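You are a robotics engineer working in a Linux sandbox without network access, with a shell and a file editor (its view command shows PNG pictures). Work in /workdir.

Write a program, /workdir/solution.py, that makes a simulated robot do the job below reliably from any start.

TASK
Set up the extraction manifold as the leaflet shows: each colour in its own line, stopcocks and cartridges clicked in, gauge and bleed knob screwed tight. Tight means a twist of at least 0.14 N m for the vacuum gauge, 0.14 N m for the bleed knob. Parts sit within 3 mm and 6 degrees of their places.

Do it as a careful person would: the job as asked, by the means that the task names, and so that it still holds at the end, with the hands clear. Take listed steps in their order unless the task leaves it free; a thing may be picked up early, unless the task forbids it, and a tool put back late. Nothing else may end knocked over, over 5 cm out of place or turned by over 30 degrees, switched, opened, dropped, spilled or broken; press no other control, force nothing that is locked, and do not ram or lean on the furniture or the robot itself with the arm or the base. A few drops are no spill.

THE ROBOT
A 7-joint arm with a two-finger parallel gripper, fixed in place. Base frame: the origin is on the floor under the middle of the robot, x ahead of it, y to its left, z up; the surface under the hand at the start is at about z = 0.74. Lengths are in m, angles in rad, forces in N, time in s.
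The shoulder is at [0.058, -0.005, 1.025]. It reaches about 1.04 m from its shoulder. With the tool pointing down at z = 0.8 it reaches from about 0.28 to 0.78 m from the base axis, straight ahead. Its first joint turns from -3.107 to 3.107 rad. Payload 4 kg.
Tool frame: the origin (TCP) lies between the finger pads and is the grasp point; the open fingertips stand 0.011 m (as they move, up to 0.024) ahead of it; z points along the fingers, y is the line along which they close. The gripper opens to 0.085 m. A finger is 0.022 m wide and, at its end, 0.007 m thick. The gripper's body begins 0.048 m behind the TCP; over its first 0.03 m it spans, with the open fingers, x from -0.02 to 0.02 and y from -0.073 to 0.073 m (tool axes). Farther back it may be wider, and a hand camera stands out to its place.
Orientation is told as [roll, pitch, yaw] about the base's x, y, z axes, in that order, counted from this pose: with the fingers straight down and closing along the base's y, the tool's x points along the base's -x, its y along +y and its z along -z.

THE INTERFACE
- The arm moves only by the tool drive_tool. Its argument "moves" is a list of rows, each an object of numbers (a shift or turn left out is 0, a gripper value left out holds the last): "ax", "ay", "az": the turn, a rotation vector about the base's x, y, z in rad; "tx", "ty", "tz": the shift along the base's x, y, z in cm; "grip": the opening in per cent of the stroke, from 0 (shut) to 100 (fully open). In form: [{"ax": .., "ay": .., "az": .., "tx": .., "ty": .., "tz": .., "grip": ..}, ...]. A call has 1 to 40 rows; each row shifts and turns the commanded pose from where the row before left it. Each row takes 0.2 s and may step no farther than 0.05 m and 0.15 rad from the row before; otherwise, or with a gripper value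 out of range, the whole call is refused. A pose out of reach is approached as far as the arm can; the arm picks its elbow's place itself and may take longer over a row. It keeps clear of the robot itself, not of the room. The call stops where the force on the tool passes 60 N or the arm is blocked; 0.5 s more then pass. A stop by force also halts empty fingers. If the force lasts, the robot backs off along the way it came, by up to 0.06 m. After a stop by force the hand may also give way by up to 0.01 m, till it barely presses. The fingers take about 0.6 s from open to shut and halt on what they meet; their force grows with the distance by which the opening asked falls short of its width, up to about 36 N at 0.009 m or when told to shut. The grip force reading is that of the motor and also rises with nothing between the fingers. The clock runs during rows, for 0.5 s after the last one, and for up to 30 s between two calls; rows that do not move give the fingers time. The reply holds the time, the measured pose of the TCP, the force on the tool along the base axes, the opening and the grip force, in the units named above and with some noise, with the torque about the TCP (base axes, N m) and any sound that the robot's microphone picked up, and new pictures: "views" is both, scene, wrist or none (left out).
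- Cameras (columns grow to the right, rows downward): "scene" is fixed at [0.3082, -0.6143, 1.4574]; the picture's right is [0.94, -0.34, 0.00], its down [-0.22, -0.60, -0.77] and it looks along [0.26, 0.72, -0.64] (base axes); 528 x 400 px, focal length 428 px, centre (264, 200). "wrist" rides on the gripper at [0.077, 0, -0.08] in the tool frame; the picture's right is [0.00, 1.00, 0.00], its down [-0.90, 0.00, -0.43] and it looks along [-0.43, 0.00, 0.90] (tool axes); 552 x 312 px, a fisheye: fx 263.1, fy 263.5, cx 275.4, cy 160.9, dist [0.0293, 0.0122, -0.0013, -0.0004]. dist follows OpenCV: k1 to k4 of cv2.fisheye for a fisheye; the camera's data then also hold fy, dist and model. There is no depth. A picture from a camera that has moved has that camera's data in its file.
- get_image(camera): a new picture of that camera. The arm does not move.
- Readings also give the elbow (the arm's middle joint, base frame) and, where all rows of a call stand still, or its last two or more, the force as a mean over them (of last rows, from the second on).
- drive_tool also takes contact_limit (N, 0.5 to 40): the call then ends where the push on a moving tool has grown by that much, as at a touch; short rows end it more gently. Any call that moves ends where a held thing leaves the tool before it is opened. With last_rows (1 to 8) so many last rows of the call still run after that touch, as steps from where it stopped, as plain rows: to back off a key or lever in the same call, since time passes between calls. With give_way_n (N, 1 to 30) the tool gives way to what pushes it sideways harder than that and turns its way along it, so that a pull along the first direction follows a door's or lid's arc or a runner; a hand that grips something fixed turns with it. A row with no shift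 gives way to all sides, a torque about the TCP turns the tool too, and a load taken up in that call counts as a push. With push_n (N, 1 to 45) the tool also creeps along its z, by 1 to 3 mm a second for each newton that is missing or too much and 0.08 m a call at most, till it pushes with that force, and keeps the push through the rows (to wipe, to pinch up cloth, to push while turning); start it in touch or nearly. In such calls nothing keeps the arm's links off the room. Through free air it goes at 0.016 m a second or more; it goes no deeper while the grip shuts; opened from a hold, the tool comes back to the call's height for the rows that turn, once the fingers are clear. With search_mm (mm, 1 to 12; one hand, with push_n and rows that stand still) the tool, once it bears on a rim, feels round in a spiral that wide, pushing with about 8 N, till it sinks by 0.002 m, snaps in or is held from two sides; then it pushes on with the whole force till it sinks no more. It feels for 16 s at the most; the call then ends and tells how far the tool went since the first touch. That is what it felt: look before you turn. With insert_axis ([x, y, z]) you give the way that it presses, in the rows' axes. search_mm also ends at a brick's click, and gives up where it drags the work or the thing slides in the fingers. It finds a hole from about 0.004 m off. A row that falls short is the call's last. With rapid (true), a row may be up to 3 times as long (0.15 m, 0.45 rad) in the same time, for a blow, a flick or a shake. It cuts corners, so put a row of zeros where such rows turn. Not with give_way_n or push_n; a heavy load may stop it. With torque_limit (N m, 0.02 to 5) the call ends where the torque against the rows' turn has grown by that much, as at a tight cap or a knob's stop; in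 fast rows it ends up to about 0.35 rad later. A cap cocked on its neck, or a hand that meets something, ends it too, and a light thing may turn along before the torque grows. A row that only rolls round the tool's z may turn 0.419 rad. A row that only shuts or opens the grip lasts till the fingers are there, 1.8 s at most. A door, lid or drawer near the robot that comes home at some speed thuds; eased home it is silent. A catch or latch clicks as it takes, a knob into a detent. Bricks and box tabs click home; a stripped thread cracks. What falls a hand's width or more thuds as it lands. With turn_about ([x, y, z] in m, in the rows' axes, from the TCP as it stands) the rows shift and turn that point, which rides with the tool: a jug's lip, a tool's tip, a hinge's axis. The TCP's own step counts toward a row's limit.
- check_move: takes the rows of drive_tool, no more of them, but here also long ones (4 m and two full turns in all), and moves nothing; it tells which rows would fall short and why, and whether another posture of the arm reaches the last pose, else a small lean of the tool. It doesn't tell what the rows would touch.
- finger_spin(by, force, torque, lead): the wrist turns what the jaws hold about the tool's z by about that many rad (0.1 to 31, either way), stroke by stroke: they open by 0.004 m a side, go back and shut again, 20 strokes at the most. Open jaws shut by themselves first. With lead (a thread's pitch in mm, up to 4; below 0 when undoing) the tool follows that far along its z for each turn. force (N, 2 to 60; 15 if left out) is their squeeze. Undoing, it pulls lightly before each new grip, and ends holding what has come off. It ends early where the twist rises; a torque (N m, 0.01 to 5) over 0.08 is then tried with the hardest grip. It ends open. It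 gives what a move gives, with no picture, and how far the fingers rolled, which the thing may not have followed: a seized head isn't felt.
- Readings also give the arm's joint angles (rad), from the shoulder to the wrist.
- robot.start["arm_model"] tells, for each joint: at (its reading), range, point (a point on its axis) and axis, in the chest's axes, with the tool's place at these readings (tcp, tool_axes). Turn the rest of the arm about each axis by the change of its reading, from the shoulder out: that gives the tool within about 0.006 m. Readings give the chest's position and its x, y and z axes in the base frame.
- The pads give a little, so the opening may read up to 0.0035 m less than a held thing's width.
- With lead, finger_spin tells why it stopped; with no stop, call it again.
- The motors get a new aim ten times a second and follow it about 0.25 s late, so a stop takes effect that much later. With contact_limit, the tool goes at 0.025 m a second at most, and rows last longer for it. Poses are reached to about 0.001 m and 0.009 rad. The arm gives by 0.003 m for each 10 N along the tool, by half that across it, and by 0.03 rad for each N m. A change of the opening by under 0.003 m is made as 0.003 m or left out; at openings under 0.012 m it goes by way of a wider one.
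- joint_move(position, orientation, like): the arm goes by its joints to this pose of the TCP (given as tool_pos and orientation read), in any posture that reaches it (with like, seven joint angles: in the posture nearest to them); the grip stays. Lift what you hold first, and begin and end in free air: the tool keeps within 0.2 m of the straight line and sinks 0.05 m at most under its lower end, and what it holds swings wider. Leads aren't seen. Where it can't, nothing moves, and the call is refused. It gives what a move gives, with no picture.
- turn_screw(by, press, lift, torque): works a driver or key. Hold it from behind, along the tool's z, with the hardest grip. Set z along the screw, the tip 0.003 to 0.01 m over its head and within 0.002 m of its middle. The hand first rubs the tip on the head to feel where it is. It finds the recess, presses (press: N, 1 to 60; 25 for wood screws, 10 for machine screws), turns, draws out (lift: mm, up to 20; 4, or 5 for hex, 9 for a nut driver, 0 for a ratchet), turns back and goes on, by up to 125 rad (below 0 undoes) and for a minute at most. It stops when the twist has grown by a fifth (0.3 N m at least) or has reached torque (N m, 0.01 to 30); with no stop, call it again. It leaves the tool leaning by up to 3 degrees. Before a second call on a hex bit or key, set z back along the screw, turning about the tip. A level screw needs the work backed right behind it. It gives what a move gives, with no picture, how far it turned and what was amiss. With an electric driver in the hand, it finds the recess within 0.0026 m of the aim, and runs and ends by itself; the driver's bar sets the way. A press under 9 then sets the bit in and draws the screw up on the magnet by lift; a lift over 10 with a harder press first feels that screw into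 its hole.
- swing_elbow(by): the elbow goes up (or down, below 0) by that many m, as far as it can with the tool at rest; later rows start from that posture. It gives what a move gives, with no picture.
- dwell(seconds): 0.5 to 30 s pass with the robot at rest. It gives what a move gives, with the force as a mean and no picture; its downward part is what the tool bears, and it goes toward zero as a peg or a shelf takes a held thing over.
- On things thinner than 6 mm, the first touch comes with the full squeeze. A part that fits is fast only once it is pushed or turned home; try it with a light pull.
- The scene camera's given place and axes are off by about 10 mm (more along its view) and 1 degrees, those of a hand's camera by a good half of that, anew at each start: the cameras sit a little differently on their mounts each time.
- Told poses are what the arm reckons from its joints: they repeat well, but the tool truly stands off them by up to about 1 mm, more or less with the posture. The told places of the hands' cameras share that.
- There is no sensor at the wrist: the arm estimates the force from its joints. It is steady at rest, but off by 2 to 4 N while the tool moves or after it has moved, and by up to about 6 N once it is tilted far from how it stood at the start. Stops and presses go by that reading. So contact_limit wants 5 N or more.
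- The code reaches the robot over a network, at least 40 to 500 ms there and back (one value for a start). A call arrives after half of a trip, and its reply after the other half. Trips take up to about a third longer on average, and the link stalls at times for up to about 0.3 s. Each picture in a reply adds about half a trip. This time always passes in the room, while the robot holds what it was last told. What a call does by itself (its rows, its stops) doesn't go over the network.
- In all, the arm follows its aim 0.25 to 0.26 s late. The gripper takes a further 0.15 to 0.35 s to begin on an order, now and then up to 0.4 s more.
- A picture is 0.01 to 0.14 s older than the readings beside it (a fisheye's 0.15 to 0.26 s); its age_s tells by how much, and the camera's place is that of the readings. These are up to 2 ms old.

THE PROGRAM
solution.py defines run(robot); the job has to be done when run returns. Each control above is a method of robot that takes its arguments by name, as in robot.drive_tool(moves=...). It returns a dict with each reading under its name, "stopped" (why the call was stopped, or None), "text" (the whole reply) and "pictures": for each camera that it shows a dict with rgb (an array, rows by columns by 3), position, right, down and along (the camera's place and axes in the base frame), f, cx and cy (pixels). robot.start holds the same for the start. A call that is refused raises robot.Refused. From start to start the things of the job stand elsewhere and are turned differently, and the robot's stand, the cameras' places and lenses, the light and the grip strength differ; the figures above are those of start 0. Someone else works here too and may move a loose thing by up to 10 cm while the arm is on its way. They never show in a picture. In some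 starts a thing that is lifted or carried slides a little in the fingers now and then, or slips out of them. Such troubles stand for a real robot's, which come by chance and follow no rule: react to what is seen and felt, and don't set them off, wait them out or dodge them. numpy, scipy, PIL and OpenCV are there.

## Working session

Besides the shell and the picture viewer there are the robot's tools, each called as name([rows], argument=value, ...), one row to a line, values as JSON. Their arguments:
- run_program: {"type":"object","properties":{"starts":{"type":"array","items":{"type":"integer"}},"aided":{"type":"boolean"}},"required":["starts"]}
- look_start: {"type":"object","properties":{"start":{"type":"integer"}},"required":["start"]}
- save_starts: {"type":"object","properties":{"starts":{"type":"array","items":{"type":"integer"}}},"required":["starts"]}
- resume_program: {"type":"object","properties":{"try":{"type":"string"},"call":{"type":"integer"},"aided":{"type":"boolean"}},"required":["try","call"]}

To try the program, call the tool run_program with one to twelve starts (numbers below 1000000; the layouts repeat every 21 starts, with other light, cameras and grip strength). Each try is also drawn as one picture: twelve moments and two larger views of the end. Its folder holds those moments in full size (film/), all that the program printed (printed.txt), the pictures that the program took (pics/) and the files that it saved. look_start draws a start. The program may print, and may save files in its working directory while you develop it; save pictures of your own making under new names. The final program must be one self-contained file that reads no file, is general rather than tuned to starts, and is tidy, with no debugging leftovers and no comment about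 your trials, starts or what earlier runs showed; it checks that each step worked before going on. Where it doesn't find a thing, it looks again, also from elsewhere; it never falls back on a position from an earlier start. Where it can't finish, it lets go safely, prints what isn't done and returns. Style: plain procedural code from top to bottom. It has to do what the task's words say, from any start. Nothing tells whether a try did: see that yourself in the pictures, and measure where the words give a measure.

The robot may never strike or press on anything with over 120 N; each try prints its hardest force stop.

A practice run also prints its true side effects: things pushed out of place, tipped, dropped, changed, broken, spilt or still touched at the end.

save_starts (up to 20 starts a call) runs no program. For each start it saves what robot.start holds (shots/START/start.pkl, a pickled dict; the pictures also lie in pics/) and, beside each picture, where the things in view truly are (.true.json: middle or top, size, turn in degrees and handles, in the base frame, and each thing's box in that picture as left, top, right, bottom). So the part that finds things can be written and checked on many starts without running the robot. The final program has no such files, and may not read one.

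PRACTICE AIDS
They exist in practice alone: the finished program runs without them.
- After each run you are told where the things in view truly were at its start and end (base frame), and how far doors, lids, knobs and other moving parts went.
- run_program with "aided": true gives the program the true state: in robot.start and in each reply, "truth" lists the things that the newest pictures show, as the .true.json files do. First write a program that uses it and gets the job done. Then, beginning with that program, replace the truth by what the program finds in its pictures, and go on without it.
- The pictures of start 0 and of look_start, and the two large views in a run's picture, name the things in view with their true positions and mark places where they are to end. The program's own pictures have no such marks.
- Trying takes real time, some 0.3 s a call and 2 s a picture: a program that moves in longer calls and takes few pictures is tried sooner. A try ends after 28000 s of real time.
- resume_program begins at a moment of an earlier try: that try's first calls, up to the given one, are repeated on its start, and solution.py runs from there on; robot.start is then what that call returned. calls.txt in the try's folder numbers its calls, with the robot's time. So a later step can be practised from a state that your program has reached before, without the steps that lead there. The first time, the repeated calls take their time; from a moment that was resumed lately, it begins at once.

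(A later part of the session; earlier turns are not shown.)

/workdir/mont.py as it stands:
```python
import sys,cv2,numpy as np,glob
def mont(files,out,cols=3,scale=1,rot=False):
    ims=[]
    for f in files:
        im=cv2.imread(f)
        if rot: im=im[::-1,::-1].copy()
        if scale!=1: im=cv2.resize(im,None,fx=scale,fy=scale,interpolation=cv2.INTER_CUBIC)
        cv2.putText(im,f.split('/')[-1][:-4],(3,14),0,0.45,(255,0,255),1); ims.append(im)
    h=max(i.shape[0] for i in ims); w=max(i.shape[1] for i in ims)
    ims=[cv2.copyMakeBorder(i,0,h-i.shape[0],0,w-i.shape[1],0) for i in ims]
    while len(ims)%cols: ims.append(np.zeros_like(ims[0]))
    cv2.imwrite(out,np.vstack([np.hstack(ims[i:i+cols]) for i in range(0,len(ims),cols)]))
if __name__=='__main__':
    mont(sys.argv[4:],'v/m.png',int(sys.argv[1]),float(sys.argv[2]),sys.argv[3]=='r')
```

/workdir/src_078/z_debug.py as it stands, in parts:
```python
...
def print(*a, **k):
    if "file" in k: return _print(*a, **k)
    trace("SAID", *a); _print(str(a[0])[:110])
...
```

View /workdir/v/end078.png

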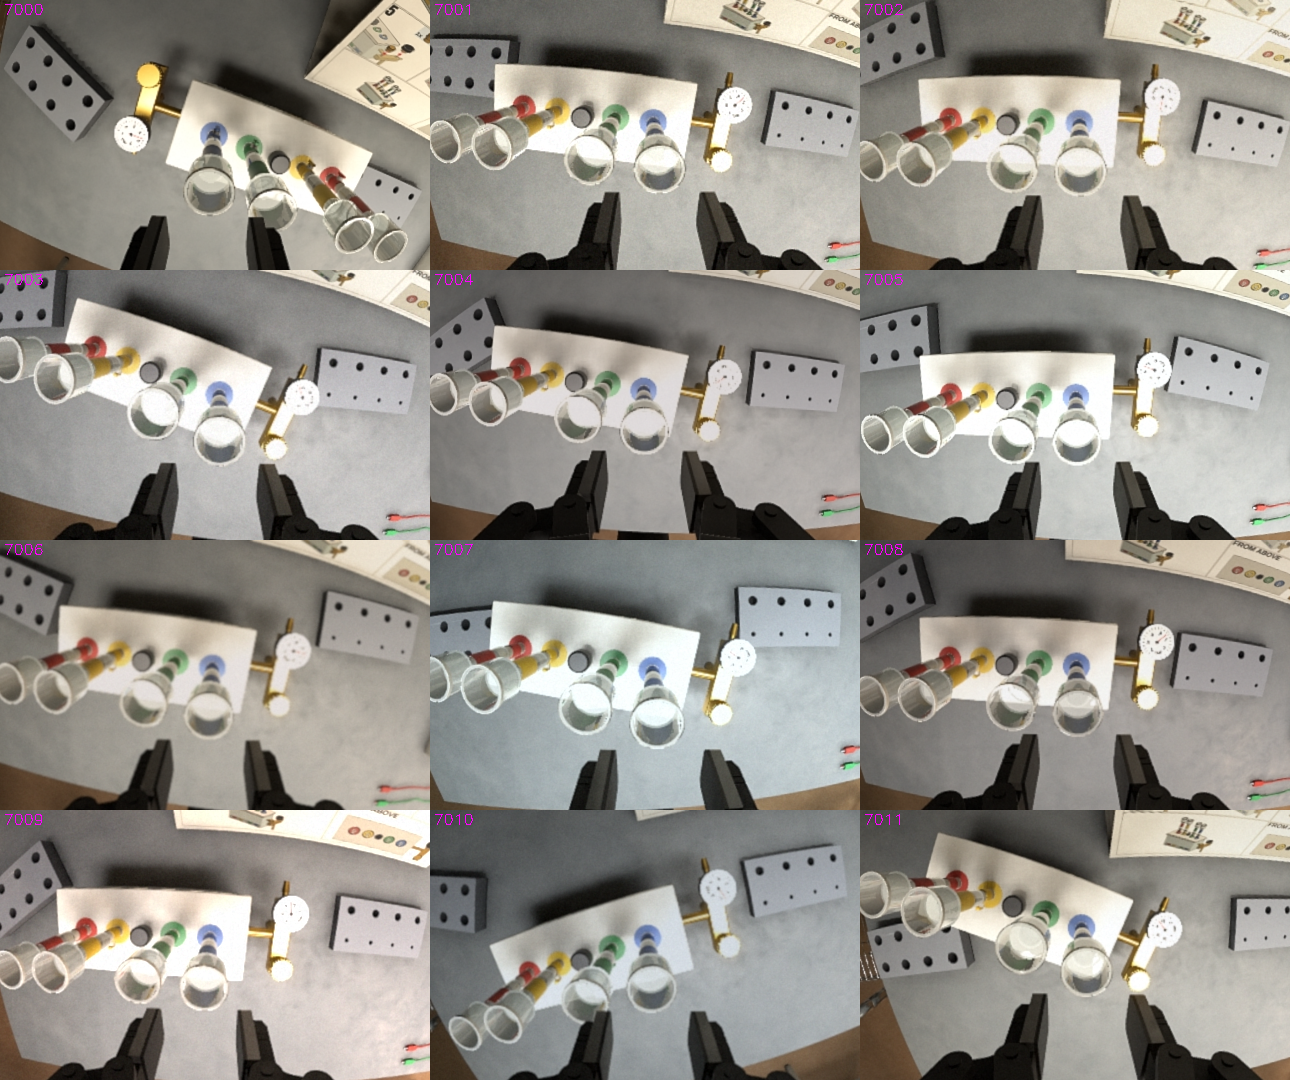

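run_program(starts=[7012,7013,7014,7015,7016,7017,7018,7019,7020], aided=false)

```text
start 7012: the program ran to its end; ended at 2109 s after 786 calls; force stops 0; side effects: none; picture: runs/079_start7012/film.png
truly, at the start (base frame, m): glass vacuum chamber middle [0.619, 0.036, 0.794], turned -91.0 degrees; tube carrier middle [0.784, 0.293, 0.783], turned 101.0 degrees; chamber lid middle [0.385, 0.065, 0.76], turned 176.0 degrees; collection tube middle [0.578, 0.312, 0.784], turned -71.0 degrees; sample cup middle [0.669, -0.194, 0.77], turned 48.0 degrees; collection tube middle [0.548, 0.399, 0.784], turned -71.0 degrees; sample cup middle [0.327, -0.327, 0.764], turned -94.0 degrees; collection tube middle [0.593, 0.269, 0.784], turned -71.0 degrees; sample cup middle [0.514, -0.235, 0.764], turned 121.0 degrees; collection tube middle [0.563, 0.356, 0.784], turned -71.0 degrees; sample cup middle [0.494, -0.293, 0.764], turned 51.0 degrees; stopcock middle [0.346, -0.062, 0.746], turned 152.0 degrees; sorbent cartridge middle [0.548, 0.253, 0.779], turned -71.0 degrees; stopcock middle [0.453, -0.215, 0.746], turned 114.0 degrees; sorbent cartridge middle [0.533, 0.296, 0.779], turned -71.0 degrees; stopcock middle [0.491, -0.056, 0.746], turned 61.0 degrees
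truly, at the end (base frame, m): glass vacuum chamber middle [0.619, 0.036, 0.794], turned -91.0 degrees; tube carrier middle [0.61, 0.066, 0.794], turned -91.0 degrees; chamber lid middle [0.611, 0.067, 0.861], turned -91.0 degrees; sample cup middle [0.61, -0.007, 0.969], turned 77.0 degrees; sample cup middle [0.611, 0.035, 0.969], turned -49.0 degrees; sample cup middle [0.612, 0.139, 0.969], turned -165.0 degrees; sample cup middle [0.612, 0.099, 0.969], turned 169.0 degrees; stopcock middle [0.609, 0.139, 0.879], turned -91.0 degrees; sorbent cartridge middle [0.612, 0.139, 0.924], turned -135.0 degrees; stopcock middle [0.608, 0.099, 0.879], turned -92.0 degrees; sorbent cartridge middle [0.612, 0.099, 0.924], turned -76.0 degrees; stopcock middle [0.607, 0.035, 0.879], turned -91.0 degrees; sorbent cartridge middle [0.611, 0.035, 0.924], turned -151.0 degrees; stopcock middle [0.607, -0.005, 0.879], turned -91.0 degrees; sorbent cartridge middle [0.61, -0.006, 0.924], turned -168.0 degrees; vacuum gauge middle [0.64, -0.093, 0.836], turned 113.0 degrees
Trouble with the carrier: the arm stopped short (out of reach).
The manifold is set up.

start 7013: the program ran to its end; ended at 2385 s after 887 calls; force stops 0; side effects: none; picture: runs/079_start7013/film.png
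truly, at the start (base frame, m): glass vacuum chamber middle [0.716, 0.192, 0.794], turned 0.0 degrees; tube carrier middle [0.384, 0.38, 0.783], turned -125.0 degrees; chamber lid middle [0.394, 0.173, 0.76], turned -156.0 degrees; collection tube middle [0.599, 0.426, 0.784], turned -78.0 degrees; sample cup middle [0.337, -0.048, 0.764], turned 146.0 degrees; collection tube middle [0.579, 0.516, 0.784], turned -78.0 degrees; sample cup middle [0.469, -0.078, 0.764], turned -102.0 degrees; collection tube middle [0.609, 0.381, 0.784], turned -78.0 degrees; sample cup middle [0.654, -0.006, 0.764], turned 87.0 degrees; collection tube middle [0.589, 0.471, 0.784], turned -78.0 degrees; sample cup middle [0.676, -0.216, 0.764], turned -23.0 degrees; stopcock middle [0.578, 0.076, 0.746], turned 56.0 degrees; sorbent cartridge middle [0.562, 0.371, 0.779], turned -78.0 degrees; stopcock middle [0.689, -0.177, 0.746], turned -75.0 degrees; sorbent cartridge middle [0.552, 0.416, 0.779], turned -78.0 degrees; stopcock middle [0.642, -0.308, 0.746], turned 52.0 degrees
truly, at the end (base frame, m): glass vacuum chamber middle [0.562, 0.186, 0.794], turned -1.0 degrees; tube carrier middle [0.53, 0.177, 0.794], turned -1.0 degrees; chamber lid middle [0.53, 0.177, 0.861], turned -1.0 degrees; sample cup middle [0.563, 0.177, 0.969], turned 176.0 degrees; sample cup middle [0.604, 0.176, 0.969], turned -87.0 degrees; sample cup middle [0.458, 0.179, 0.969], turned 116.0 degrees; sample cup middle [0.498, 0.178, 0.969], turned 111.0 degrees; stopcock middle [0.458, 0.175, 0.879], turned -1.0 degrees; sorbent cartridge middle [0.458, 0.179, 0.924], turned -121.0 degrees; stopcock middle [0.498, 0.174, 0.879], turned -1.0 degrees; sorbent cartridge middle [0.498, 0.178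, 0.924], turned -122.0 degrees; stopcock middle [0.562, 0.173, 0.879], turned -2.0 degrees; sorbent cartridge middle [0.562, 0.177, 0.924], turned -17.0 degrees; stopcock middle [0.602, 0.173, 0.879], turned -1.0 degrees; sorbent cartridge middle [0.603, 0.176, 0.924], turned -105.0 degrees; vacuum gauge middle [0.691, 0.207, 0.836], turned -72.0 degrees
The manifold is set up.

start 7014: the program ran to its end; ended at 2246 s after 853 calls; force stops 0; side effects: none; picture: runs/079_start7014/film.png
truly, at the start (base frame, m): glass vacuum chamber middle [0.71, 0.253, 0.794], turned -5.0 degrees; tube carrier middle [0.412, 0.443, 0.783], turned 34.0 degrees; chamber lid middle [0.4, 0.221, 0.76], turned -104.0 degrees; collection tube middle [0.609, 0.431, 0.784], turned -91.0 degrees; sample cup middle [0.482, -0.249, 0.764], turned -78.0 degrees; collection tube middle [0.611, 0.523, 0.784], turned -91.0 degrees; sample cup middle [0.357, -0.059, 0.764], turned -176.0 degrees; collection tube middle [0.608, 0.385, 0.784], turned -91.0 degrees; sample cup middle [0.507, 0.013, 0.764], turned 62.0 degrees; collection tube middle [0.61, 0.477, 0.784], turned -91.0 degrees; sample cup middle [0.597, -0.285, 0.764], turned 108.0 degrees; stopcock middle [0.662, -0.04, 0.746], turned -13.0 degrees; sorbent cartridge middle [0.56, 0.386, 0.779], turned -91.0 degrees; stopcock middle [0.599, 0.015, 0.746], turned 122.0 degrees; sorbent cartridge middle [0.561, 0.432, 0.779], turned -91.0 degrees; stopcock middle [0.615, -0.225, 0.746], turned -94.0 degrees
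truly, at the end (base frame, m): glass vacuum chamber middle [0.572, 0.181, 0.794], turned 56.0 degrees; tube carrier middle [0.56, 0.149, 0.794], turned 57.0 degrees; chamber lid middle [0.561, 0.149, 0.861], turned 56.0 degrees; sample cup middle [0.578, 0.175, 0.969], turned -21.0 degrees; sample cup middle [0.6, 0.209, 0.969], turned -105.0 degrees; sample cup middle [0.521, 0.089, 0.969], turned -166.0 degrees; sample cup middle [0.542, 0.122, 0.969], turned 120.0 degrees; stopcock middle [0.523, 0.087, 0.879], turned 55.0 degrees; sorbent cartridge middle [0.52, 0.089, 0.924], turned -137.0 degrees; stopcock middle [0.546, 0.12, 0.879], turned 55.0 degrees; sorbent cartridge middle [0.543, 0.122, 0.924], turned -109.0 degrees; sorbent cartridge middle [0.579, 0.176, 0.924], turned -137.0 degrees; stopcock middle [0.604, 0.207, 0.879], turned 58.0 degrees; vacuum gauge middle [0.624, 0.3, 0.836], turned -161.0 degrees; bleed knob middle [0.681, 0.262, 0.835], turned 31.0 degrees
The manifold is set up.

start 7015: the program ran to its end; ended at 1940 s after 680 calls; force stops 0; side effects: none; picture: runs/079_start7015/film.png
truly, at the start (base frame, m): glass vacuum chamber middle [0.625, 0.134, 0.794], turned 93.0 degrees; tube carrier middle [0.423, 0.336, 0.783], turned 97.0 degrees; chamber lid middle [0.414, 0.141, 0.76], turned 16.0 degrees; collection tube middle [0.671, 0.412, 0.784], turned -79.0 degrees; sample cup middle [0.43, -0.087, 0.764], turned 36.0 degrees; collection tube middle [0.653, 0.502, 0.784], turned -79.0 degrees; sample cup middle [0.516, -0.172, 0.764], turned 167.0 degrees; collection tube middle [0.68, 0.367, 0.784], turned -79.0 degrees; sample cup middle [0.638, -0.277, 0.764], turned -160.0 degrees; collection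 tube middle [0.662, 0.457, 0.784], turned -79.0 degrees; sample cup middle [0.598, -0.373, 0.764], turned 24.0 degrees; stopcock middle [0.659, -0.029, 0.746], turned 47.0 degrees; sorbent cartridge middle [0.633, 0.358, 0.779], turned -79.0 degrees; stopcock middle [0.534, -0.096, 0.746], turned 26.0 degrees; sorbent cartridge middle [0.624, 0.403, 0.779], turned -79.0 degrees; stopcock middle [0.439, -0.002, 0.746], turned -59.0 degrees
truly, at the end (base frame, m): glass vacuum chamber middle [0.623, 0.144, 0.794], turned 92.0 degrees; tube carrier middle [0.634, 0.114, 0.794], turned 92.0 degrees; chamber lid middle [0.632, 0.113, 0.861], turned 92.0 degrees; sample cup middle [0.43, -0.087, 0.764], turned 36.0 degrees; sample cup middle [0.516, -0.172, 0.764], turned 167.0 degrees; sample cup middle [0.638, -0.277, 0.764], turned -160.0 degrees; sample cup middle [0.598, -0.373, 0.764], turned 24.0 degrees; stopcock middle [0.638, 0.041, 0.879], turned 91.0 degrees; sorbent cartridge middle [0.633, 0.358, 0.779], turned -79.0 degrees; stopcock middle [0.497, -0.279, 0.746], turned -29.0 degrees; sorbent cartridge middle [0.624, 0.403, 0.779], turned -79.0 degrees; stopcock middle [0.439, -0.002, 0.746], turned -59.0 degrees; sorbent cartridge middle [0.606, 0.493, 0.779], turned -79.0 degrees; stopcock middle [0.438, -0.248, 0.746], turned 0.0 degrees; sorbent cartridge middle [0.615, 0.448, 0.779], turned -79.0 degrees; vacuum gauge middle [0.595, 0.272, 0.836], turned -151.0 degrees
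Trouble with the stopcock of the yellow line: the arm stopped short (stopped in row 6: the force on the tool changed by as much as was asked; the commanded pose now lies on the row's line, as far along as the tool got).
Trouble with the stopcock of the yellow line: the arm stopped short (stopped in row 5: the force on the tool changed by as much as was asked; the commanded pose now lies on the row's line, as far along as the tool got).
Trouble with the stopcock of the yellow line: the arm stopped short (stopped in row 5: the force on the tool changed by as much as was asked; the commanded pose now lies on the row's line, as far along as the tool got).
Trouble with the stopcock of the yellow line: the arm stopped short (stopped in row 5: the force on the tool changed by as much as was asked; the commanded pose now lies on the row's line, as far along as the tool got).
Stopped at: stopcock of the yellow line: the arm stopped short (stopped in row 5: the force on the tool changed by as much as was asked; the commanded pose now lies on the row's line, as far along as the tool got). Not done: stopcock of the yellow line, stopcock of the green line, stopcock of the blue line, cartridge of the red line, cartridge of the yellow line, cartridge of the green line, cartridge of the blue line, cup of the red line, cup of the yellow line, cup of the green line, cup of the blue line.

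start 7016: the program ran to its end; ended at 1943 s after 748 calls; force stops 0; side effects: none; picture: runs/079_start7016/film.png
truly, at the start (base frame, m): glass vacuum chamber middle [0.637, 0.107, 0.794], turned -91.0 degrees; tube carrier middle [0.449, 0.374, 0.783], turned -165.0 degrees; chamber lid middle [0.437, 0.128, 0.76], turned -177.0 degrees; collection tube middle [0.677, 0.361, 0.784], turned -102.0 degrees; sample cup middle [0.432, -0.022, 0.764], turned 119.0 degrees; collection tube middle [0.696, 0.451, 0.784], turned -102.0 degrees; sample cup middle [0.485, -0.269, 0.764], turned -14.0 degrees; collection tube middle [0.668, 0.316, 0.784], turned -102.0 degrees; sample cup middle [0.711, -0.341, 0.764], turned -29.0 degrees; collection tube middle [0.687, 0.406, 0.784], turned -102.0 degrees; sample cup middle [0.541, -0.362, 0.764], turned -110.0 degrees; stopcock middle [0.597, -0.09, 0.746], turned -176.0 degrees; sorbent cartridge middle [0.621, 0.325, 0.779], turned -102.0 degrees; stopcock middle [0.5, -0.214, 0.746], turned 149.0 degrees; sorbent cartridge middle [0.63, 0.37, 0.779], turned -102.0 degrees; stopcock middle [0.713, -0.243, 0.746], turned -35.0 degrees
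truly, at the end (base frame, m): glass vacuum chamber middle [0.637, 0.106, 0.794], turned -91.0 degrees; tube carrier middle [0.629, 0.137, 0.794], turned -91.0 degrees; chamber lid middle [0.628, 0.137, 0.861], turned -91.0 degrees; sample cup middle [0.627, 0.065, 0.969], turned -167.0 degrees; sample cup middle [0.629, 0.209, 0.969], turned 30.0 degrees; sample cup middle [0.628, 0.169, 0.969], turned 90.0 degrees; collection tube middle [0.628, 0.064, 0.797], turned -45.0 degrees; sample cup middle [0.628, 0.105, 0.969], turned -80.0 degrees; stopcock middle [0.625, 0.209, 0.879], turned -91.0 degrees; sorbent cartridge middle [0.629, 0.209, 0.924], turned -120.0 degrees; stopcock middle [0.625, 0.169, 0.879], turned -91.0 degrees; sorbent cartridge middle [0.628, 0.169, 0.924], turned -75.0 degrees; stopcock middle [0.624, 0.105, 0.879], turned -90.0 degrees; sorbent cartridge middle [0.628, 0.105, 0.924], turned -91.0 degrees; stopcock middle [0.624, 0.065, 0.879], turned -90.0 degrees; sorbent cartridge middle [0.627, 0.065, 0.924], turned -61.0 degrees
The manifold is set up.

start 7017: the program ran to its end; ended at 2092 s after 755 calls; force stops 0; side effects: none; picture: runs/079_start7017/film.png
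truly, at the start (base frame, m): glass vacuum chamber middle [0.66, 0.138, 0.794], turned 81.0 degrees; tube carrier middle [0.45, 0.391, 0.783], turned -143.0 degrees; chamber lid middle [0.445, 0.195, 0.76], turned 9.0 degrees; collection tube middle [0.663, 0.405, 0.784], turned -118.0 degrees; sample cup middle [0.418, -0.25, 0.764], turned 25.0 degrees; collection tube middle [0.705, 0.487, 0.784], turned -118.0 degrees; sample cup middle [0.536, 0.041, 0.764], turned 56.0 degrees; collection tube middle [0.641, 0.364, 0.784], turned -118.0 degrees; sample cup middle [0.722, -0.242, 0.764], turned -118.0 degrees; collection tube middle [0.684, 0.446, 0.784], turned -118.0 degrees; sample cup middle [0.405, 0.087, 0.764], turned 61.0 degrees; stopcock middle [0.541, -0.156, 0.746], turned -150.0 degrees; sorbent cartridge middle [0.599, 0.387, 0.779], turned -118.0 degrees; stopcock middle [0.745, -0.149, 0.746], turned -25.0 degrees; sorbent cartridge middle [0.62, 0.427, 0.779], turned -118.0 degrees; stopcock middle [0.562, -0.206, 0.746], turned 145.0 degrees
truly, at the end (base frame, m): glass vacuum chamber middle [0.635, 0.124, 0.794], turned 89.0 degrees; tube carrier middle [0.642, 0.091, 0.794], turned 89.0 degrees; chamber lid middle [0.643, 0.093, 0.861], turned 89.0 degrees; sample cup middle [0.644, 0.125, 0.969], turned 69.0 degrees; sample cup middle [0.644, 0.165, 0.969], turned -5.0 degrees; sample cup middle [0.642, 0.021, 0.969], turned -104.0 degrees; sample cup middle [0.642, 0.062, 0.969], turned 136.0 degrees; stopcock middle [0.645, 0.021, 0.879], turned 89.0 degrees; sorbent cartridge middle [0.641, 0.021, 0.924], turned -151.0 degrees; stopcock middle [0.646, 0.061, 0.879], turned 88.0 degrees; sorbent cartridge middle [0.642, 0.061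, 0.924], turned -75.0 degrees; stopcock middle [0.647, 0.125, 0.879], turned 89.0 degrees; sorbent cartridge middle [0.644, 0.125, 0.924], turned -151.0 degrees; stopcock middle [0.648, 0.165, 0.879], turned 89.0 degrees; sorbent cartridge middle [0.644, 0.165, 0.924], turned -77.0 degrees; vacuum gauge middle [0.615, 0.253, 0.836], turned 140.0 degrees
The manifold is set up.

start 7018: the program ran to its end; ended at 2232 s after 799 calls; force stops 0; side effects: none; picture: runs/079_start7018/film.png
truly, at the start (base frame, m): glass vacuum chamber middle [0.656, 0.146, 0.794], turned -82.0 degrees; tube carrier middle [0.422, 0.274, 0.783], turned -179.0 degrees; chamber lid middle [0.437, 0.12, 0.76], turned 157.0 degrees; collection tube middle [0.57, 0.419, 0.784], turned -88.0 degrees; sample cup middle [0.731, -0.202, 0.764], turned -35.0 degrees; collection tube middle [0.566, 0.511, 0.784], turned -88.0 degrees; sample cup middle [0.456, -0.039, 0.764], turned 49.0 degrees; collection tube middle [0.572, 0.373, 0.784], turned -88.0 degrees; sample cup middle [0.544, -0.065, 0.764], turned -40.0 degrees; collection tube middle [0.568, 0.465, 0.784], turned -88.0 degrees; sample cup middle [0.544, -0.166, 0.764], turned -130.0 degrees; stopcock middle [0.625, -0.281, 0.746], turned 29.0 degrees; sorbent cartridge middle [0.524, 0.371, 0.779], turned -88.0 degrees; stopcock middle [0.501, -0.109, 0.746], turned 26.0 degrees; sorbent cartridge middle [0.522, 0.417, 0.779], turned -88.0 degrees; stopcock middle [0.56, -0.316, 0.746], turned -143.0 degrees
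truly, at the end (base frame, m): glass vacuum chamber middle [0.656, 0.145, 0.794], turned -82.0 degrees; tube carrier middle [0.643, 0.174, 0.794], turned -82.0 degrees; chamber lid middle [0.643, 0.175, 0.861], turned -82.0 degrees; sample cup middle [0.638, 0.206, 0.969], turned 64.0 degrees; sample cup middle [0.654, 0.103, 0.969], turned 132.0 degrees; sample cup middle [0.632, 0.246, 0.969], turned -1.0 degrees; sample cup middle [0.648, 0.143, 0.969], turned -106.0 degrees; stopcock middle [0.629, 0.245, 0.879], turned -82.0 degrees; sorbent cartridge middle [0.632, 0.246, 0.924], turned -125.0 degrees; stopcock middle [0.635, 0.206, 0.879], turned -82.0 degrees; sorbent cartridge middle [0.638, 0.206, 0.924], turned -81.0 degrees; stopcock middle [0.644, 0.142, 0.879], turned -81.0 degrees; sorbent cartridge middle [0.648, 0.143, 0.924], turned -22.0 degrees; stopcock middle [0.65, 0.103, 0.879], turned -82.0 degrees; sorbent cartridge middle [0.653, 0.103, 0.924], turned 173.0 degrees; vacuum gauge middle [0.697, 0.021, 0.836], turned -13.0 degrees
The manifold is set up.

start 7019: the program ran to its end; ended at 2137 s after 838 calls; force stops 0; side effects: none; picture: runs/079_start7019/film.png
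truly, at the start (base frame, m): glass vacuum chamber middle [0.609, 0.083, 0.794], turned 85.0 degrees; tube carrier middle [0.426, 0.342, 0.783], turned 135.0 degrees; chamber lid middle [0.35, 0.096, 0.76], turned -103.0 degrees; collection tube middle [0.694, 0.357, 0.784], turned -77.0 degrees; sample cup middle [0.487, -0.114, 0.764], turned -179.0 degrees; collection tube middle [0.674, 0.447, 0.784], turned -77.0 degrees; sample cup middle [0.646, -0.375, 0.764], turned 21.0 degrees; collection tube middle [0.704, 0.312, 0.784], turned -77.0 degrees; sample cup middle [0.687, -0.248, 0.754], turned -65.0 degrees; collection tube middle [0.684, 0.402, 0.784], turned -77.0 degrees; sample cup middle [0.488, -0.274, 0.764], turned 106.0 degrees; stopcock middle [0.461, -0.189, 0.746], turned -66.0 degrees; sorbent cartridge middle [0.657, 0.302, 0.779], turned -77.0 degrees; stopcock middle [0.421, -0.084, 0.75], turned 85.0 degrees; sorbent cartridge middle [0.647, 0.347, 0.779], turned -77.0 degrees; stopcock middle [0.379, -0.076, 0.75], turned 124.0 degrees
truly, at the end (base frame, m): glass vacuum chamber middle [0.609, 0.084, 0.794], turned 85.0 degrees; tube carrier middle [0.615, 0.053, 0.794], turned 85.0 degrees; chamber lid middle [0.616, 0.052, 0.861], turned 85.0 degrees; sample cup middle [0.61, -0.02, 0.969], turned -169.0 degrees; sample cup middle [0.619, 0.084, 0.969], turned 90.0 degrees; sample cup middle [0.623, 0.125, 0.969], turned -120.0 degrees; sample cup middle [0.613, 0.02, 0.969], turned -139.0 degrees; stopcock middle [0.613, -0.02, 0.879], turned 84.0 degrees; sorbent cartridge middle [0.61, -0.02, 0.924], turned -141.0 degrees; stopcock middle [0.616, 0.02, 0.879], turned 85.0 degrees; sorbent cartridge middle [0.613, 0.02,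 0.924], turned -87.0 degrees; stopcock middle [0.622, 0.084, 0.879], turned 85.0 degrees; sorbent cartridge middle [0.619, 0.084, 0.924], turned -138.0 degrees; stopcock middle [0.626, 0.124, 0.879], turned 84.0 degrees; sorbent cartridge middle [0.623, 0.124, 0.924], turned -35.0 degrees; vacuum gauge middle [0.598, 0.214, 0.836], turned -50.0 degrees
The manifold is set up.

start 7020: the program ran to its end; ended at 2319 s after 851 calls; force stops 0; side effects: none; picture: runs/079_start7020/film.png
truly, at the start (base frame, m): glass vacuum chamber middle [0.727, 0.208, 0.794], turned -10.0 degrees; tube carrier middle [0.393, 0.429, 0.783], turned 15.0 degrees; chamber lid middle [0.497, 0.212, 0.76], turned -89.0 degrees; collection tube middle [0.655, 0.408, 0.784], turned -113.0 degrees; sample cup middle [0.505, -0.063, 0.764], turned -179.0 degrees; collection tube middle [0.691, 0.493, 0.784], turned -113.0 degrees; sample cup middle [0.464, -0.131, 0.764], turned 134.0 degrees; collection tube middle [0.637, 0.366, 0.784], turned -113.0 degrees; sample cup middle [0.439, -0.272, 0.764], turned -144.0 degrees; collection tube middle [0.673, 0.45, 0.784], turned -113.0 degrees; sample cup middle [0.64, -0.322, 0.764], turned 133.0 degrees; stopcock middle [0.358, 0.12, 0.746], turned -125.0 degrees; sorbent cartridge middle [0.593, 0.385, 0.779], turned -113.0 degrees; stopcock middle [0.596, -0.312, 0.746], turned -28.0 degrees; sorbent cartridge middle [0.611, 0.427, 0.779], turned -113.0 degrees; stopcock middle [0.652, 0.029, 0.746], turned 139.0 degrees
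truly, at the end (base frame, m): glass vacuum chamber middle [0.572, 0.202, 0.794], turned -12.0 degrees; tube carrier middle [0.538, 0.199, 0.794], turned -11.0 degrees; chamber lid middle [0.539, 0.2, 0.861], turned -12.0 degrees; collection tube middle [0.467, 0.213, 0.797], turned -162.0 degrees; sample cup middle [0.61, 0.185, 0.969], turned -176.0 degrees; sample cup middle [0.507, 0.206, 0.969], turned 137.0 degrees; sample cup middle [0.57, 0.194, 0.969], turned -96.0 degrees; sample cup middle [0.469, 0.215, 0.969], turned -149.0 degrees; stopcock middle [0.468, 0.211, 0.879], turned -12.0 degrees; sorbent cartridge middle [0.468, 0.215, 0.924], turned -117.0 degrees; stopcock middle [0.507, 0.203, 0.879], turned -11.0 degrees; sorbent cartridge middle [0.507, 0.207, 0.924], turned -160.0 degrees; stopcock middle [0.569, 0.19, 0.879], turned -11.0 degrees; sorbent cartridge middle [0.57, 0.194, 0.924], turned -177.0 degrees; stopcock middle [0.609, 0.182, 0.879], turned -10.0 degrees; sorbent cartridge middle [0.609, 0.186, 0.924], turned -158.0 degrees
The manifold is set up.
```

```bash
cd /workdir; P=runs/079_start7015/pics; ls $P | grep png | awk -F_ '$1>=380' | tr '\n' ' '; python3 mont.py 4 0.85 r $(ls $P/*wrist.png | sort -t/ -k4 -n | tail -32)
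```

```text
387_wrist.png 389_wrist.png 393_wrist.png 411_wrist.png 413_wrist.png 416_wrist.png 424_wrist.png 426_wrist.png 437_wrist.png 442_wrist.png 447_wrist.png 457_wrist.png 459_wrist.png 466_wrist.png 468_wrist.png 478_wrist.png 480_wrist.png 493_wrist.png 497_wrist.png 502_wrist.png 516_wrist.png 520_wrist.png 526_wrist.png 535_wrist.png 539_wrist.png 543_wrist.png 545_wrist.png 549_wrist.png 553_wrist.png 559_wrist.png 572_wrist.png 576_wrist.png 581_wrist.png 590_wrist.png 594_wrist.png 599_wrist.png 601_wrist.png 605_wrist.png 609_wrist.png 614_wrist.png 627_wrist.png 631_wrist.png 636_wrist.png 646_wrist.png 650_wrist.png 654_wrist.png 656_wrist.png 660_wrist.png 664_wrist.png 669_wrist.png 683_wrist.png 687_wrist.png 692_wrist.png 701_wrist.png 705_wrist.png 709_wrist.png 711_wrist.png 715_wrist.png 719_wrist.png 725_wrist.png 
```

View /workdir/v/m.png

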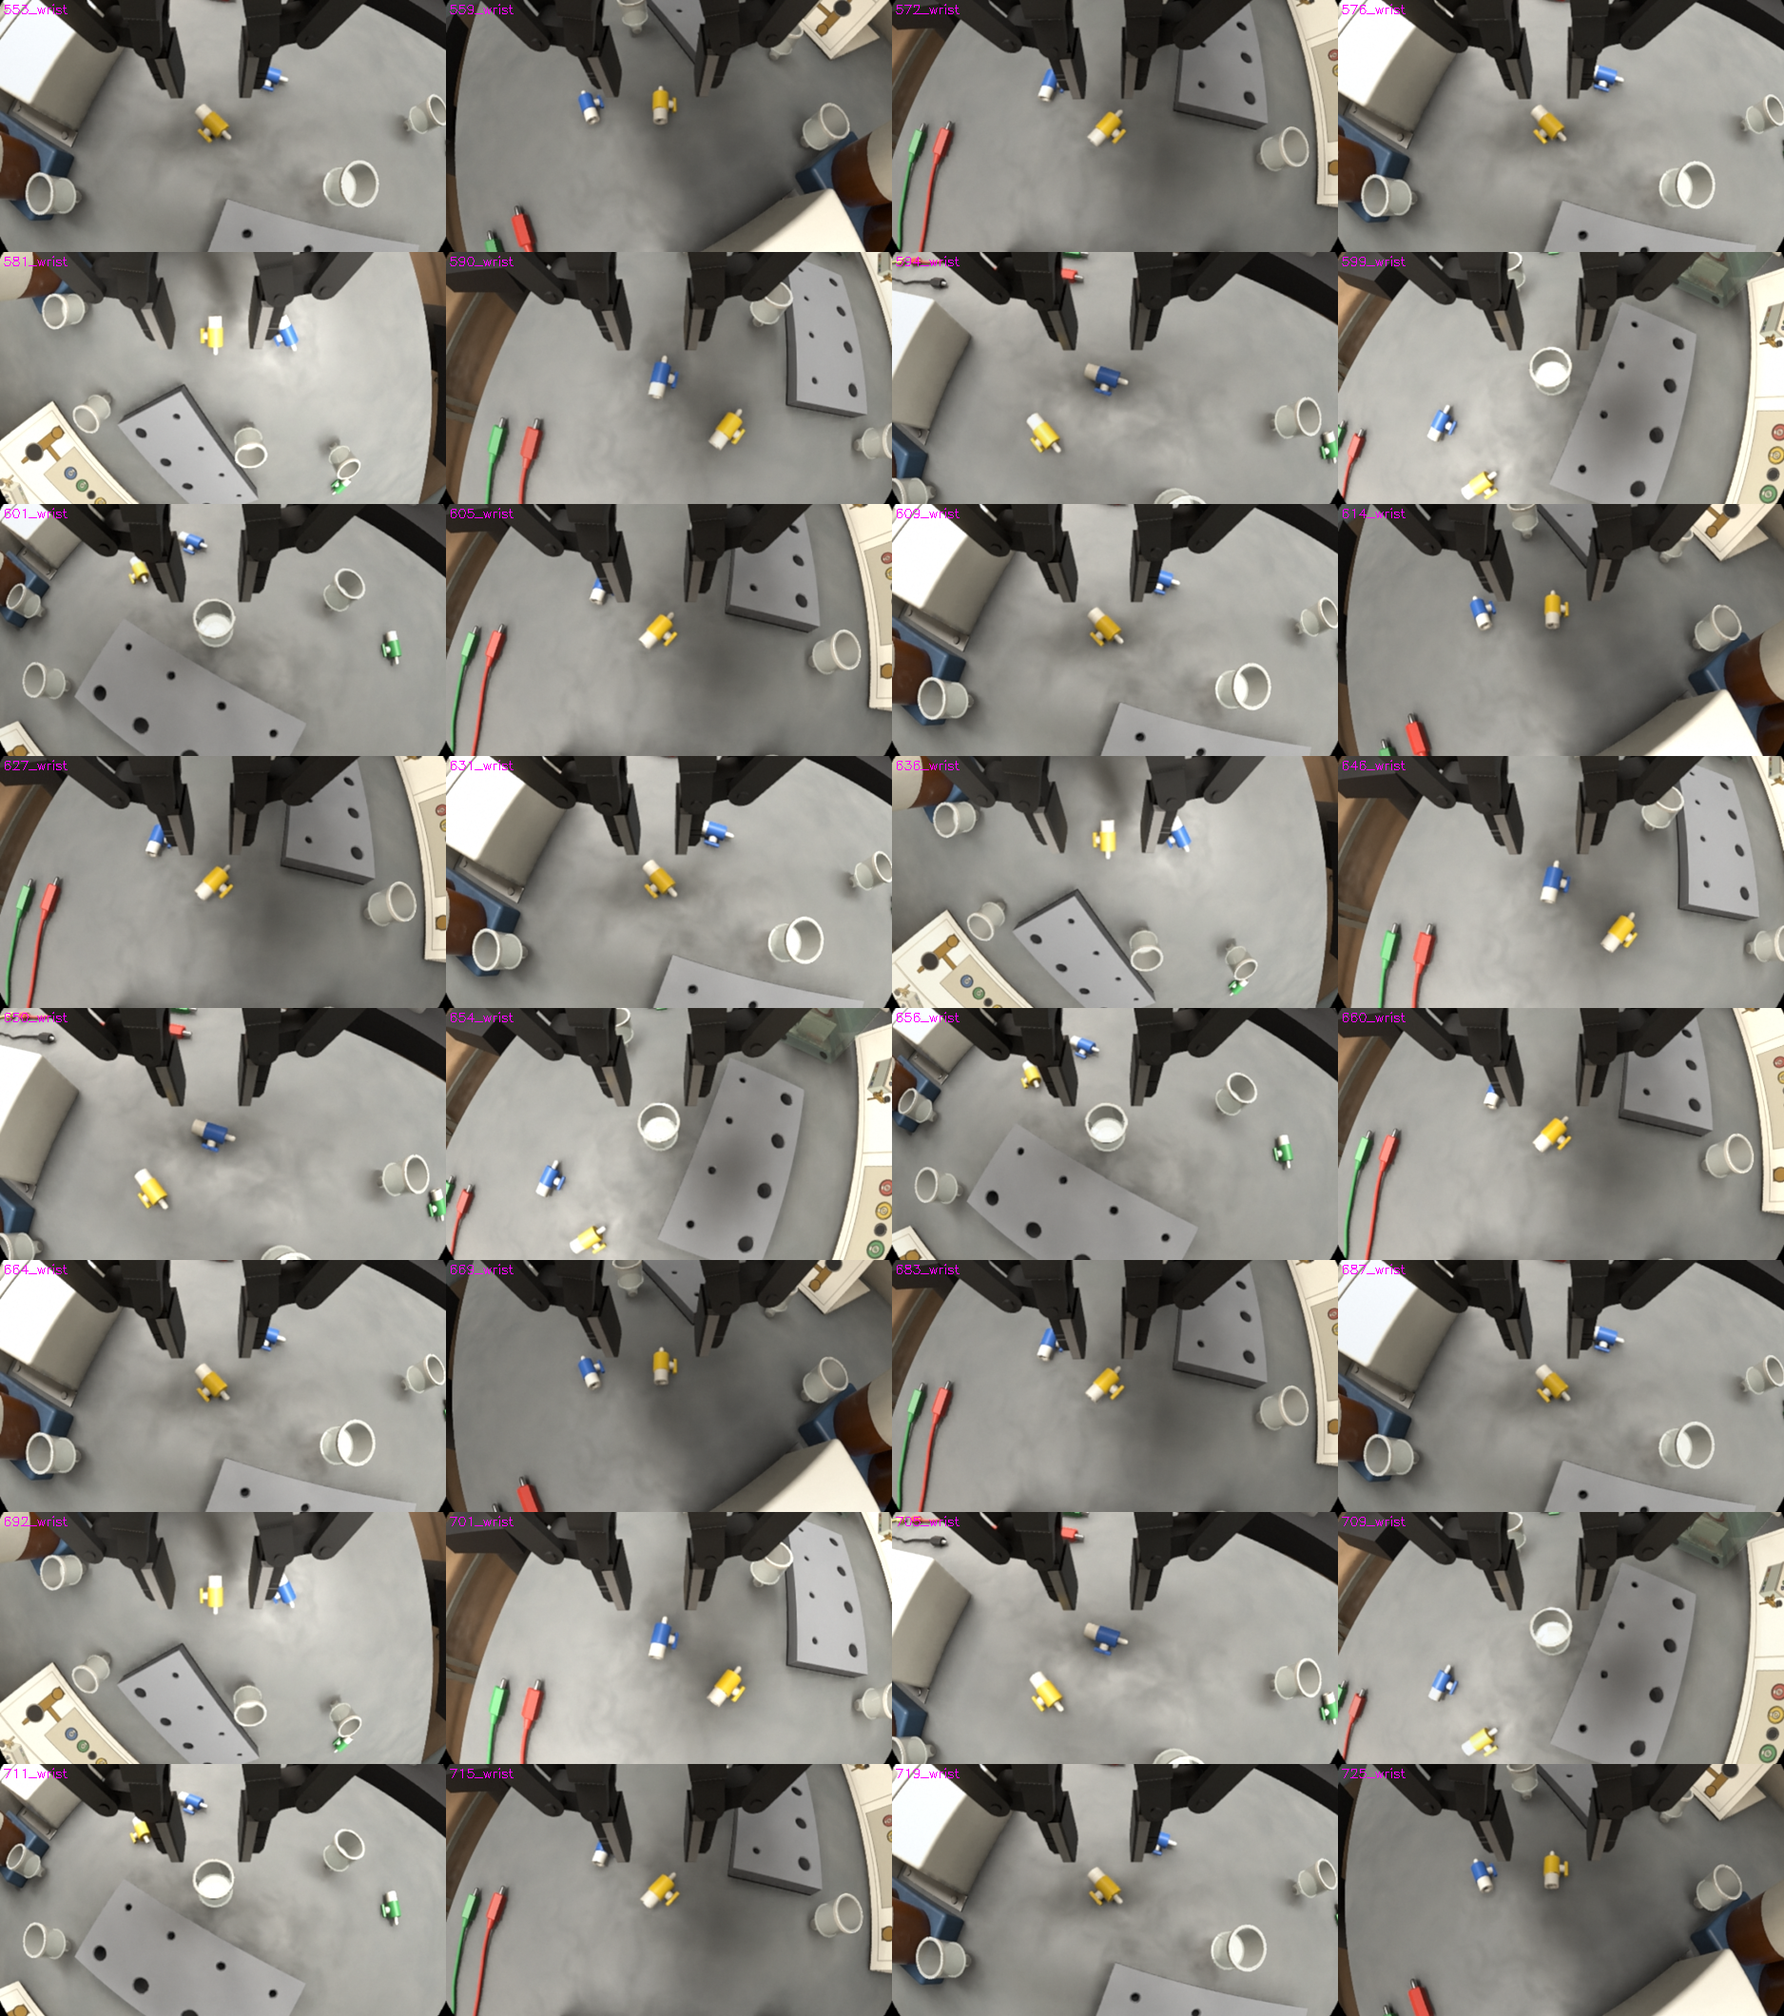

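```bash
cd /workdir && sed -n 474,500p runs/079_start7015/calls.txt | tr '\n' ';'; echo; sed -n 528,548p runs/079_start7015/calls.txt | tr '\n' ';'; echo; cat runs/079_start7015/pics/581_wrist.json; echo; cat runs/079_start7015/pics/526_wrist.json; echo; grep -n '"apparatus"' -A22 src/a_shapes.py | head -50; python3 mont.py 2 1.6 n runs/079_start7015/film/1[01]_*.png
```

```text
474 1477.8 s drive_tool;475 1479.4 s drive_tool;476 1489.5 s joint_move;477 1490.8 s drive_tool;478 1491.6 s drive_tool;479 1492.5 s drive_tool;480 1499.1 s joint_move;481 1500.1 s drive_tool;482 1501.0 s drive_tool;483 1504.1 s drive_tool;484 1510.6 s joint_move;485 1511.7 s drive_tool;486 1512.5 s drive_tool;487 1519.1 s joint_move;488 1519.9 s drive_tool;489 1521.0 s drive_tool;490 1527.3 s joint_move;491 1528.4 s drive_tool;492 1529.2 s drive_tool;493 1530.2 s drive_tool;494 1536.7 s joint_move;495 1537.5 s drive_tool;496 1538.4 s drive_tool;497 1541.6 s drive_tool;498 1542.5 s drive_tool;499 1550.5 s joint_move;500 1551.3 s drive_tool;
528 1600.0 s drive_tool;529 1601.5 s drive_tool;530 1611.6 s joint_move;531 1613.0 s drive_tool;532 1613.8 s drive_tool;533 1614.8 s drive_tool;534 1621.3 s joint_move;535 1622.2 s drive_tool;536 1623.0 s drive_tool;537 1626.4 s drive_tool;538 1633.0 s joint_move;539 1634.0 s drive_tool;540 1634.8 s drive_tool;541 1641.4 s joint_move;542 1642.2 s drive_tool;543 1643.2 s drive_tool;544 1649.6 s joint_move;545 1650.7 s drive_tool;546 1651.5 s drive_tool;547 1652.5 s drive_tool;548 1659.0 s joint_move;
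{"position": [0.4828, -0.3023, 0.9374], "right": [0.8791, -0.4767, -0.0018], "down": [-0.4499, -0.8284, -0.3336], "along": [0.1575, 0.2941, -0.9427], "f": 263.1, "cx": 275.4, "cy": 160.9, "fy": 263.5, "dist": [0.0293, 0.0122, -0.0013, -0.0004], "model": "fisheye", "age_s": 0.22}
{"position": [0.4836, -0.3026, 0.9372], "right": [0.8874, -0.4611, 0.0016], "down": [-0.4344, -0.8373, -0.332], "along": [0.1545, 0.294, -0.9432], "f": 263.1, "cx": 275.4, "cy": 160.9, "fy": 263.5, "dist": [0.0293, 0.0122, -0.0013, -0.0004], "model": "fisheye", "age_s": 0.197}
```

View /workdir/v/m.png

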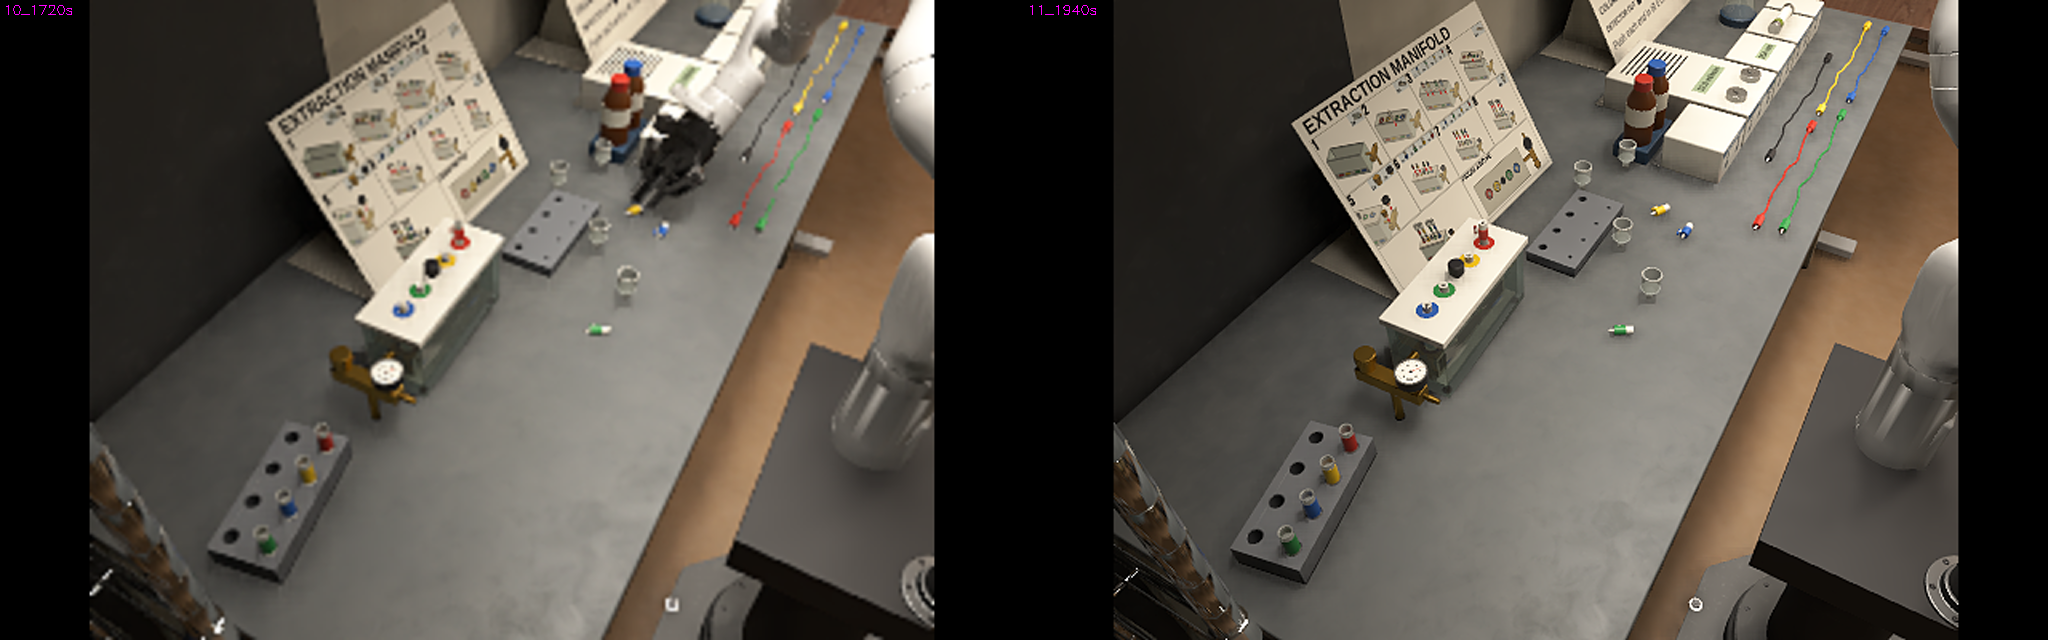

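```bash
cd /workdir && sed -n 518,529p runs/079_start7015/calls.txt | tr '\n' ';'; cat > solution.py <<'EOF'
def run(robot):
    s = robot.start
    print(s["text"][:700])
    print(s["tool_pos"], s["orientation"], s["ft_force"], s["torque"], s["joint angles"], s["elbow"], s["finger_gap"])
    r = robot.drive_tool(moves=[{}, {}, {}], views="both")
    print("rest", r["tool_pos"], r["ft_force"], r["torque"])
    for dz in (0.3, 0.3, -0.2, -0.2, -0.2, -0.15, -0.15):
        r = robot.drive_tool(moves=[{"tz": dz}, {}, {}, {}])
        print(dz, r["tool_pos"], r["orientation"], r["ft_force"], r["torque"], r["joint angles"][2])
    robot.drive_tool(moves=[{}], views="both")
EOF
```

```text
518 1581.5 s drive_tool;519 1585.3 s drive_tool;520 1586.4 s drive_tool;521 1591.1 s joint_move;522 1592.1 s drive_tool;523 1593.0 s drive_tool;524 1594.4 s drive_tool;525 1595.3 s drive_tool;526 1596.9 s drive_tool;527 1598.6 s drive_tool;528 1600.0 s drive_tool;529 1601.5 s drive_tool;
```

resume_program(try="079_start7015", call=527, aided=true)

```text
start 7015: the program ran to its end; ended at 1607 s after 9 calls; force stops 0; side effects: none; picture: runs/080_start7015/film.png
truly, at the start (base frame, m): glass vacuum chamber middle [0.625, 0.134, 0.794], turned 93.0 degrees; tube carrier middle [0.423, 0.336, 0.783], turned 97.0 degrees; chamber lid middle [0.414, 0.141, 0.76], turned 16.0 degrees; collection tube middle [0.671, 0.412, 0.784], turned -79.0 degrees; sample cup middle [0.43, -0.087, 0.764], turned 36.0 degrees; collection tube middle [0.653, 0.502, 0.784], turned -79.0 degrees; sample cup middle [0.516, -0.172, 0.764], turned 167.0 degrees; collection tube middle [0.68, 0.367, 0.784], turned -79.0 degrees; sample cup middle [0.638, -0.277, 0.764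], turned -160.0 degrees; collection tube middle [0.662, 0.457, 0.784], turned -79.0 degrees; sample cup middle [0.598, -0.373, 0.764], turned 24.0 degrees; stopcock middle [0.659, -0.029, 0.746], turned 47.0 degrees; sorbent cartridge middle [0.633, 0.358, 0.779], turned -79.0 degrees; stopcock middle [0.534, -0.096, 0.746], turned 26.0 degrees; sorbent cartridge middle [0.624, 0.403, 0.779], turned -79.0 degrees; stopcock middle [0.439, -0.002, 0.746], turned -59.0 degrees
truly, at the end (base frame, m): glass vacuum chamber middle [0.622, 0.144, 0.794], turned 92.0 degrees; tube carrier middle [0.634, 0.113, 0.794], turned 92.0 degrees; chamber lid middle [0.632, 0.112, 0.861], turned 91.0 degrees; collection tube middle [0.636, 0.041, 0.797], turned 136.0 degrees; sample cup middle [0.43, -0.087, 0.764], turned 36.0 degrees; collection tube middle [0.635, 0.081, 0.797], turned -13.0 degrees; sample cup middle [0.516, -0.172, 0.764], turned 167.0 degrees; collection tube middle [0.633, 0.145, 0.797], turned 166.0 degrees; sample cup middle [0.638, -0.277, 0.764], turned -160.0 degrees; collection tube middle [0.632, 0.186, 0.797], turned -14.0 degrees; sample cup middle [0.598, -0.373, 0.764], turned 24.0 degrees; stopcock middle [0.637, 0.04, 0.879], turned 92.0 degrees; sorbent cartridge middle [0.633, 0.358, 0.779], turned -79.0 degrees; stopcock middle [0.498, -0.279, 0.746], turned -30.0 degrees; sorbent cartridge middle [0.624, 0.403, 0.779], turned -79.0 degrees; stopcock middle [0.439, -0.002, 0.746], turned -59.0 degrees
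clock: 1594.4
tool_pos: [0.4835, -0.3003, 0.7773]
orientation: [0.004, 0.778, -2.068]
ft_force: [2.8, 1.3, 1.9]
mean force: [2.64, 1.23, 2.05]
torque: [-0.18, 0.4, 0.16]
finger_gap: 0.0324
grip_force: 0.1
joint angles: [-1.0, 1.072, -0.007, 1.314, -0.698, 1.272, 2.459]
elbow: [0.255, -0.3141, 1.2261]
joints allow a turn about the tool's z of: [5.76, -1.745]
chest position: [0.0001, 0.0, 1.0249]
chest axes: [[1.0, 0.0, 0.0], [0.0, 1.0, 0.0], [0.0, 0.0, 1.0]]
[0.4835, -0.3003, 0.7773] [0.004, 0.778, -2.068] [2.8, 1.3, 1.9] [-0.18, 0.4, 0.16] [-1.0, 1.072, -0.007, 1.314, -0.698, 1.272, 2.459] [0.255, -0.3141, 1.2261] 0.0324
rest [0.4835, -0.3004, 0.7773] [2.7, 1.2, 1.9] [-0.18, 0.4, 0.15]
0.3 [0.4836, -0.3003, 0.78] [0.004, 0.778, -2.068] [2.2, 2.1, 2.2] [-0.35, 0.36, 0.01] -0.007
0.3 [0.4834, -0.3003, 0.7834] [0.004, 0.778, -2.068] [1.8, 0.8, 2.8] [-0.34, 0.33, 0.05] -0.007
-0.2 [0.4834, -0.3005, 0.7814] [0.004, 0.778, -2.068] [1.3, 0.0, 1.9] [-0.16, 0.21, 0.18] -0.009
-0.2 [0.4835, -0.3001, 0.7795] [0.004, 0.778, -2.068] [1.4, 0.6, 2.2] [-0.29, 0.21, 0.28] -0.009
-0.2 [0.4836, -0.3, 0.7773] [0.004, 0.778, -2.068] [2.5, 0.8, 1.2] [-0.15, 0.25, 0.42] -0.009
-0.15 [0.4836, -0.3, 0.7764] [0.007, 0.775, -2.064] [0.9, 0.7, 3.3] [-0.32, 0.36, 0.19] -0.009
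-0.15 [0.4836, -0.3, 0.776] [0.009, 0.771, -2.063] [1.0, 0.6, 4.2] [-0.4, 0.38, 0.21] -0.009
```

```bash
cd /workdir && cp solution_final_078.py solution.py; python3 mont.py 2 1.7 n $(ls runs/080_start7015/pics/*.png | tail -4); grep -n 'apparatus' src/*.py
```

```text
src/a_shapes.py:195:    else:   # the neighbour's apparatus: two bottles in a tray, beside white cases
src/c_search.py:126:    return [(pose(z=floor), np.linspace(-0.1, 0.1, 7) if kind in ("leaflet", "apparatus") else turns(120))]
src/e_things.py:195:    large = [("lid",), ("carrier",), ("chamber",), ("leaflet",), ("apparatus",), ("full rack",), ("holder",)]
```

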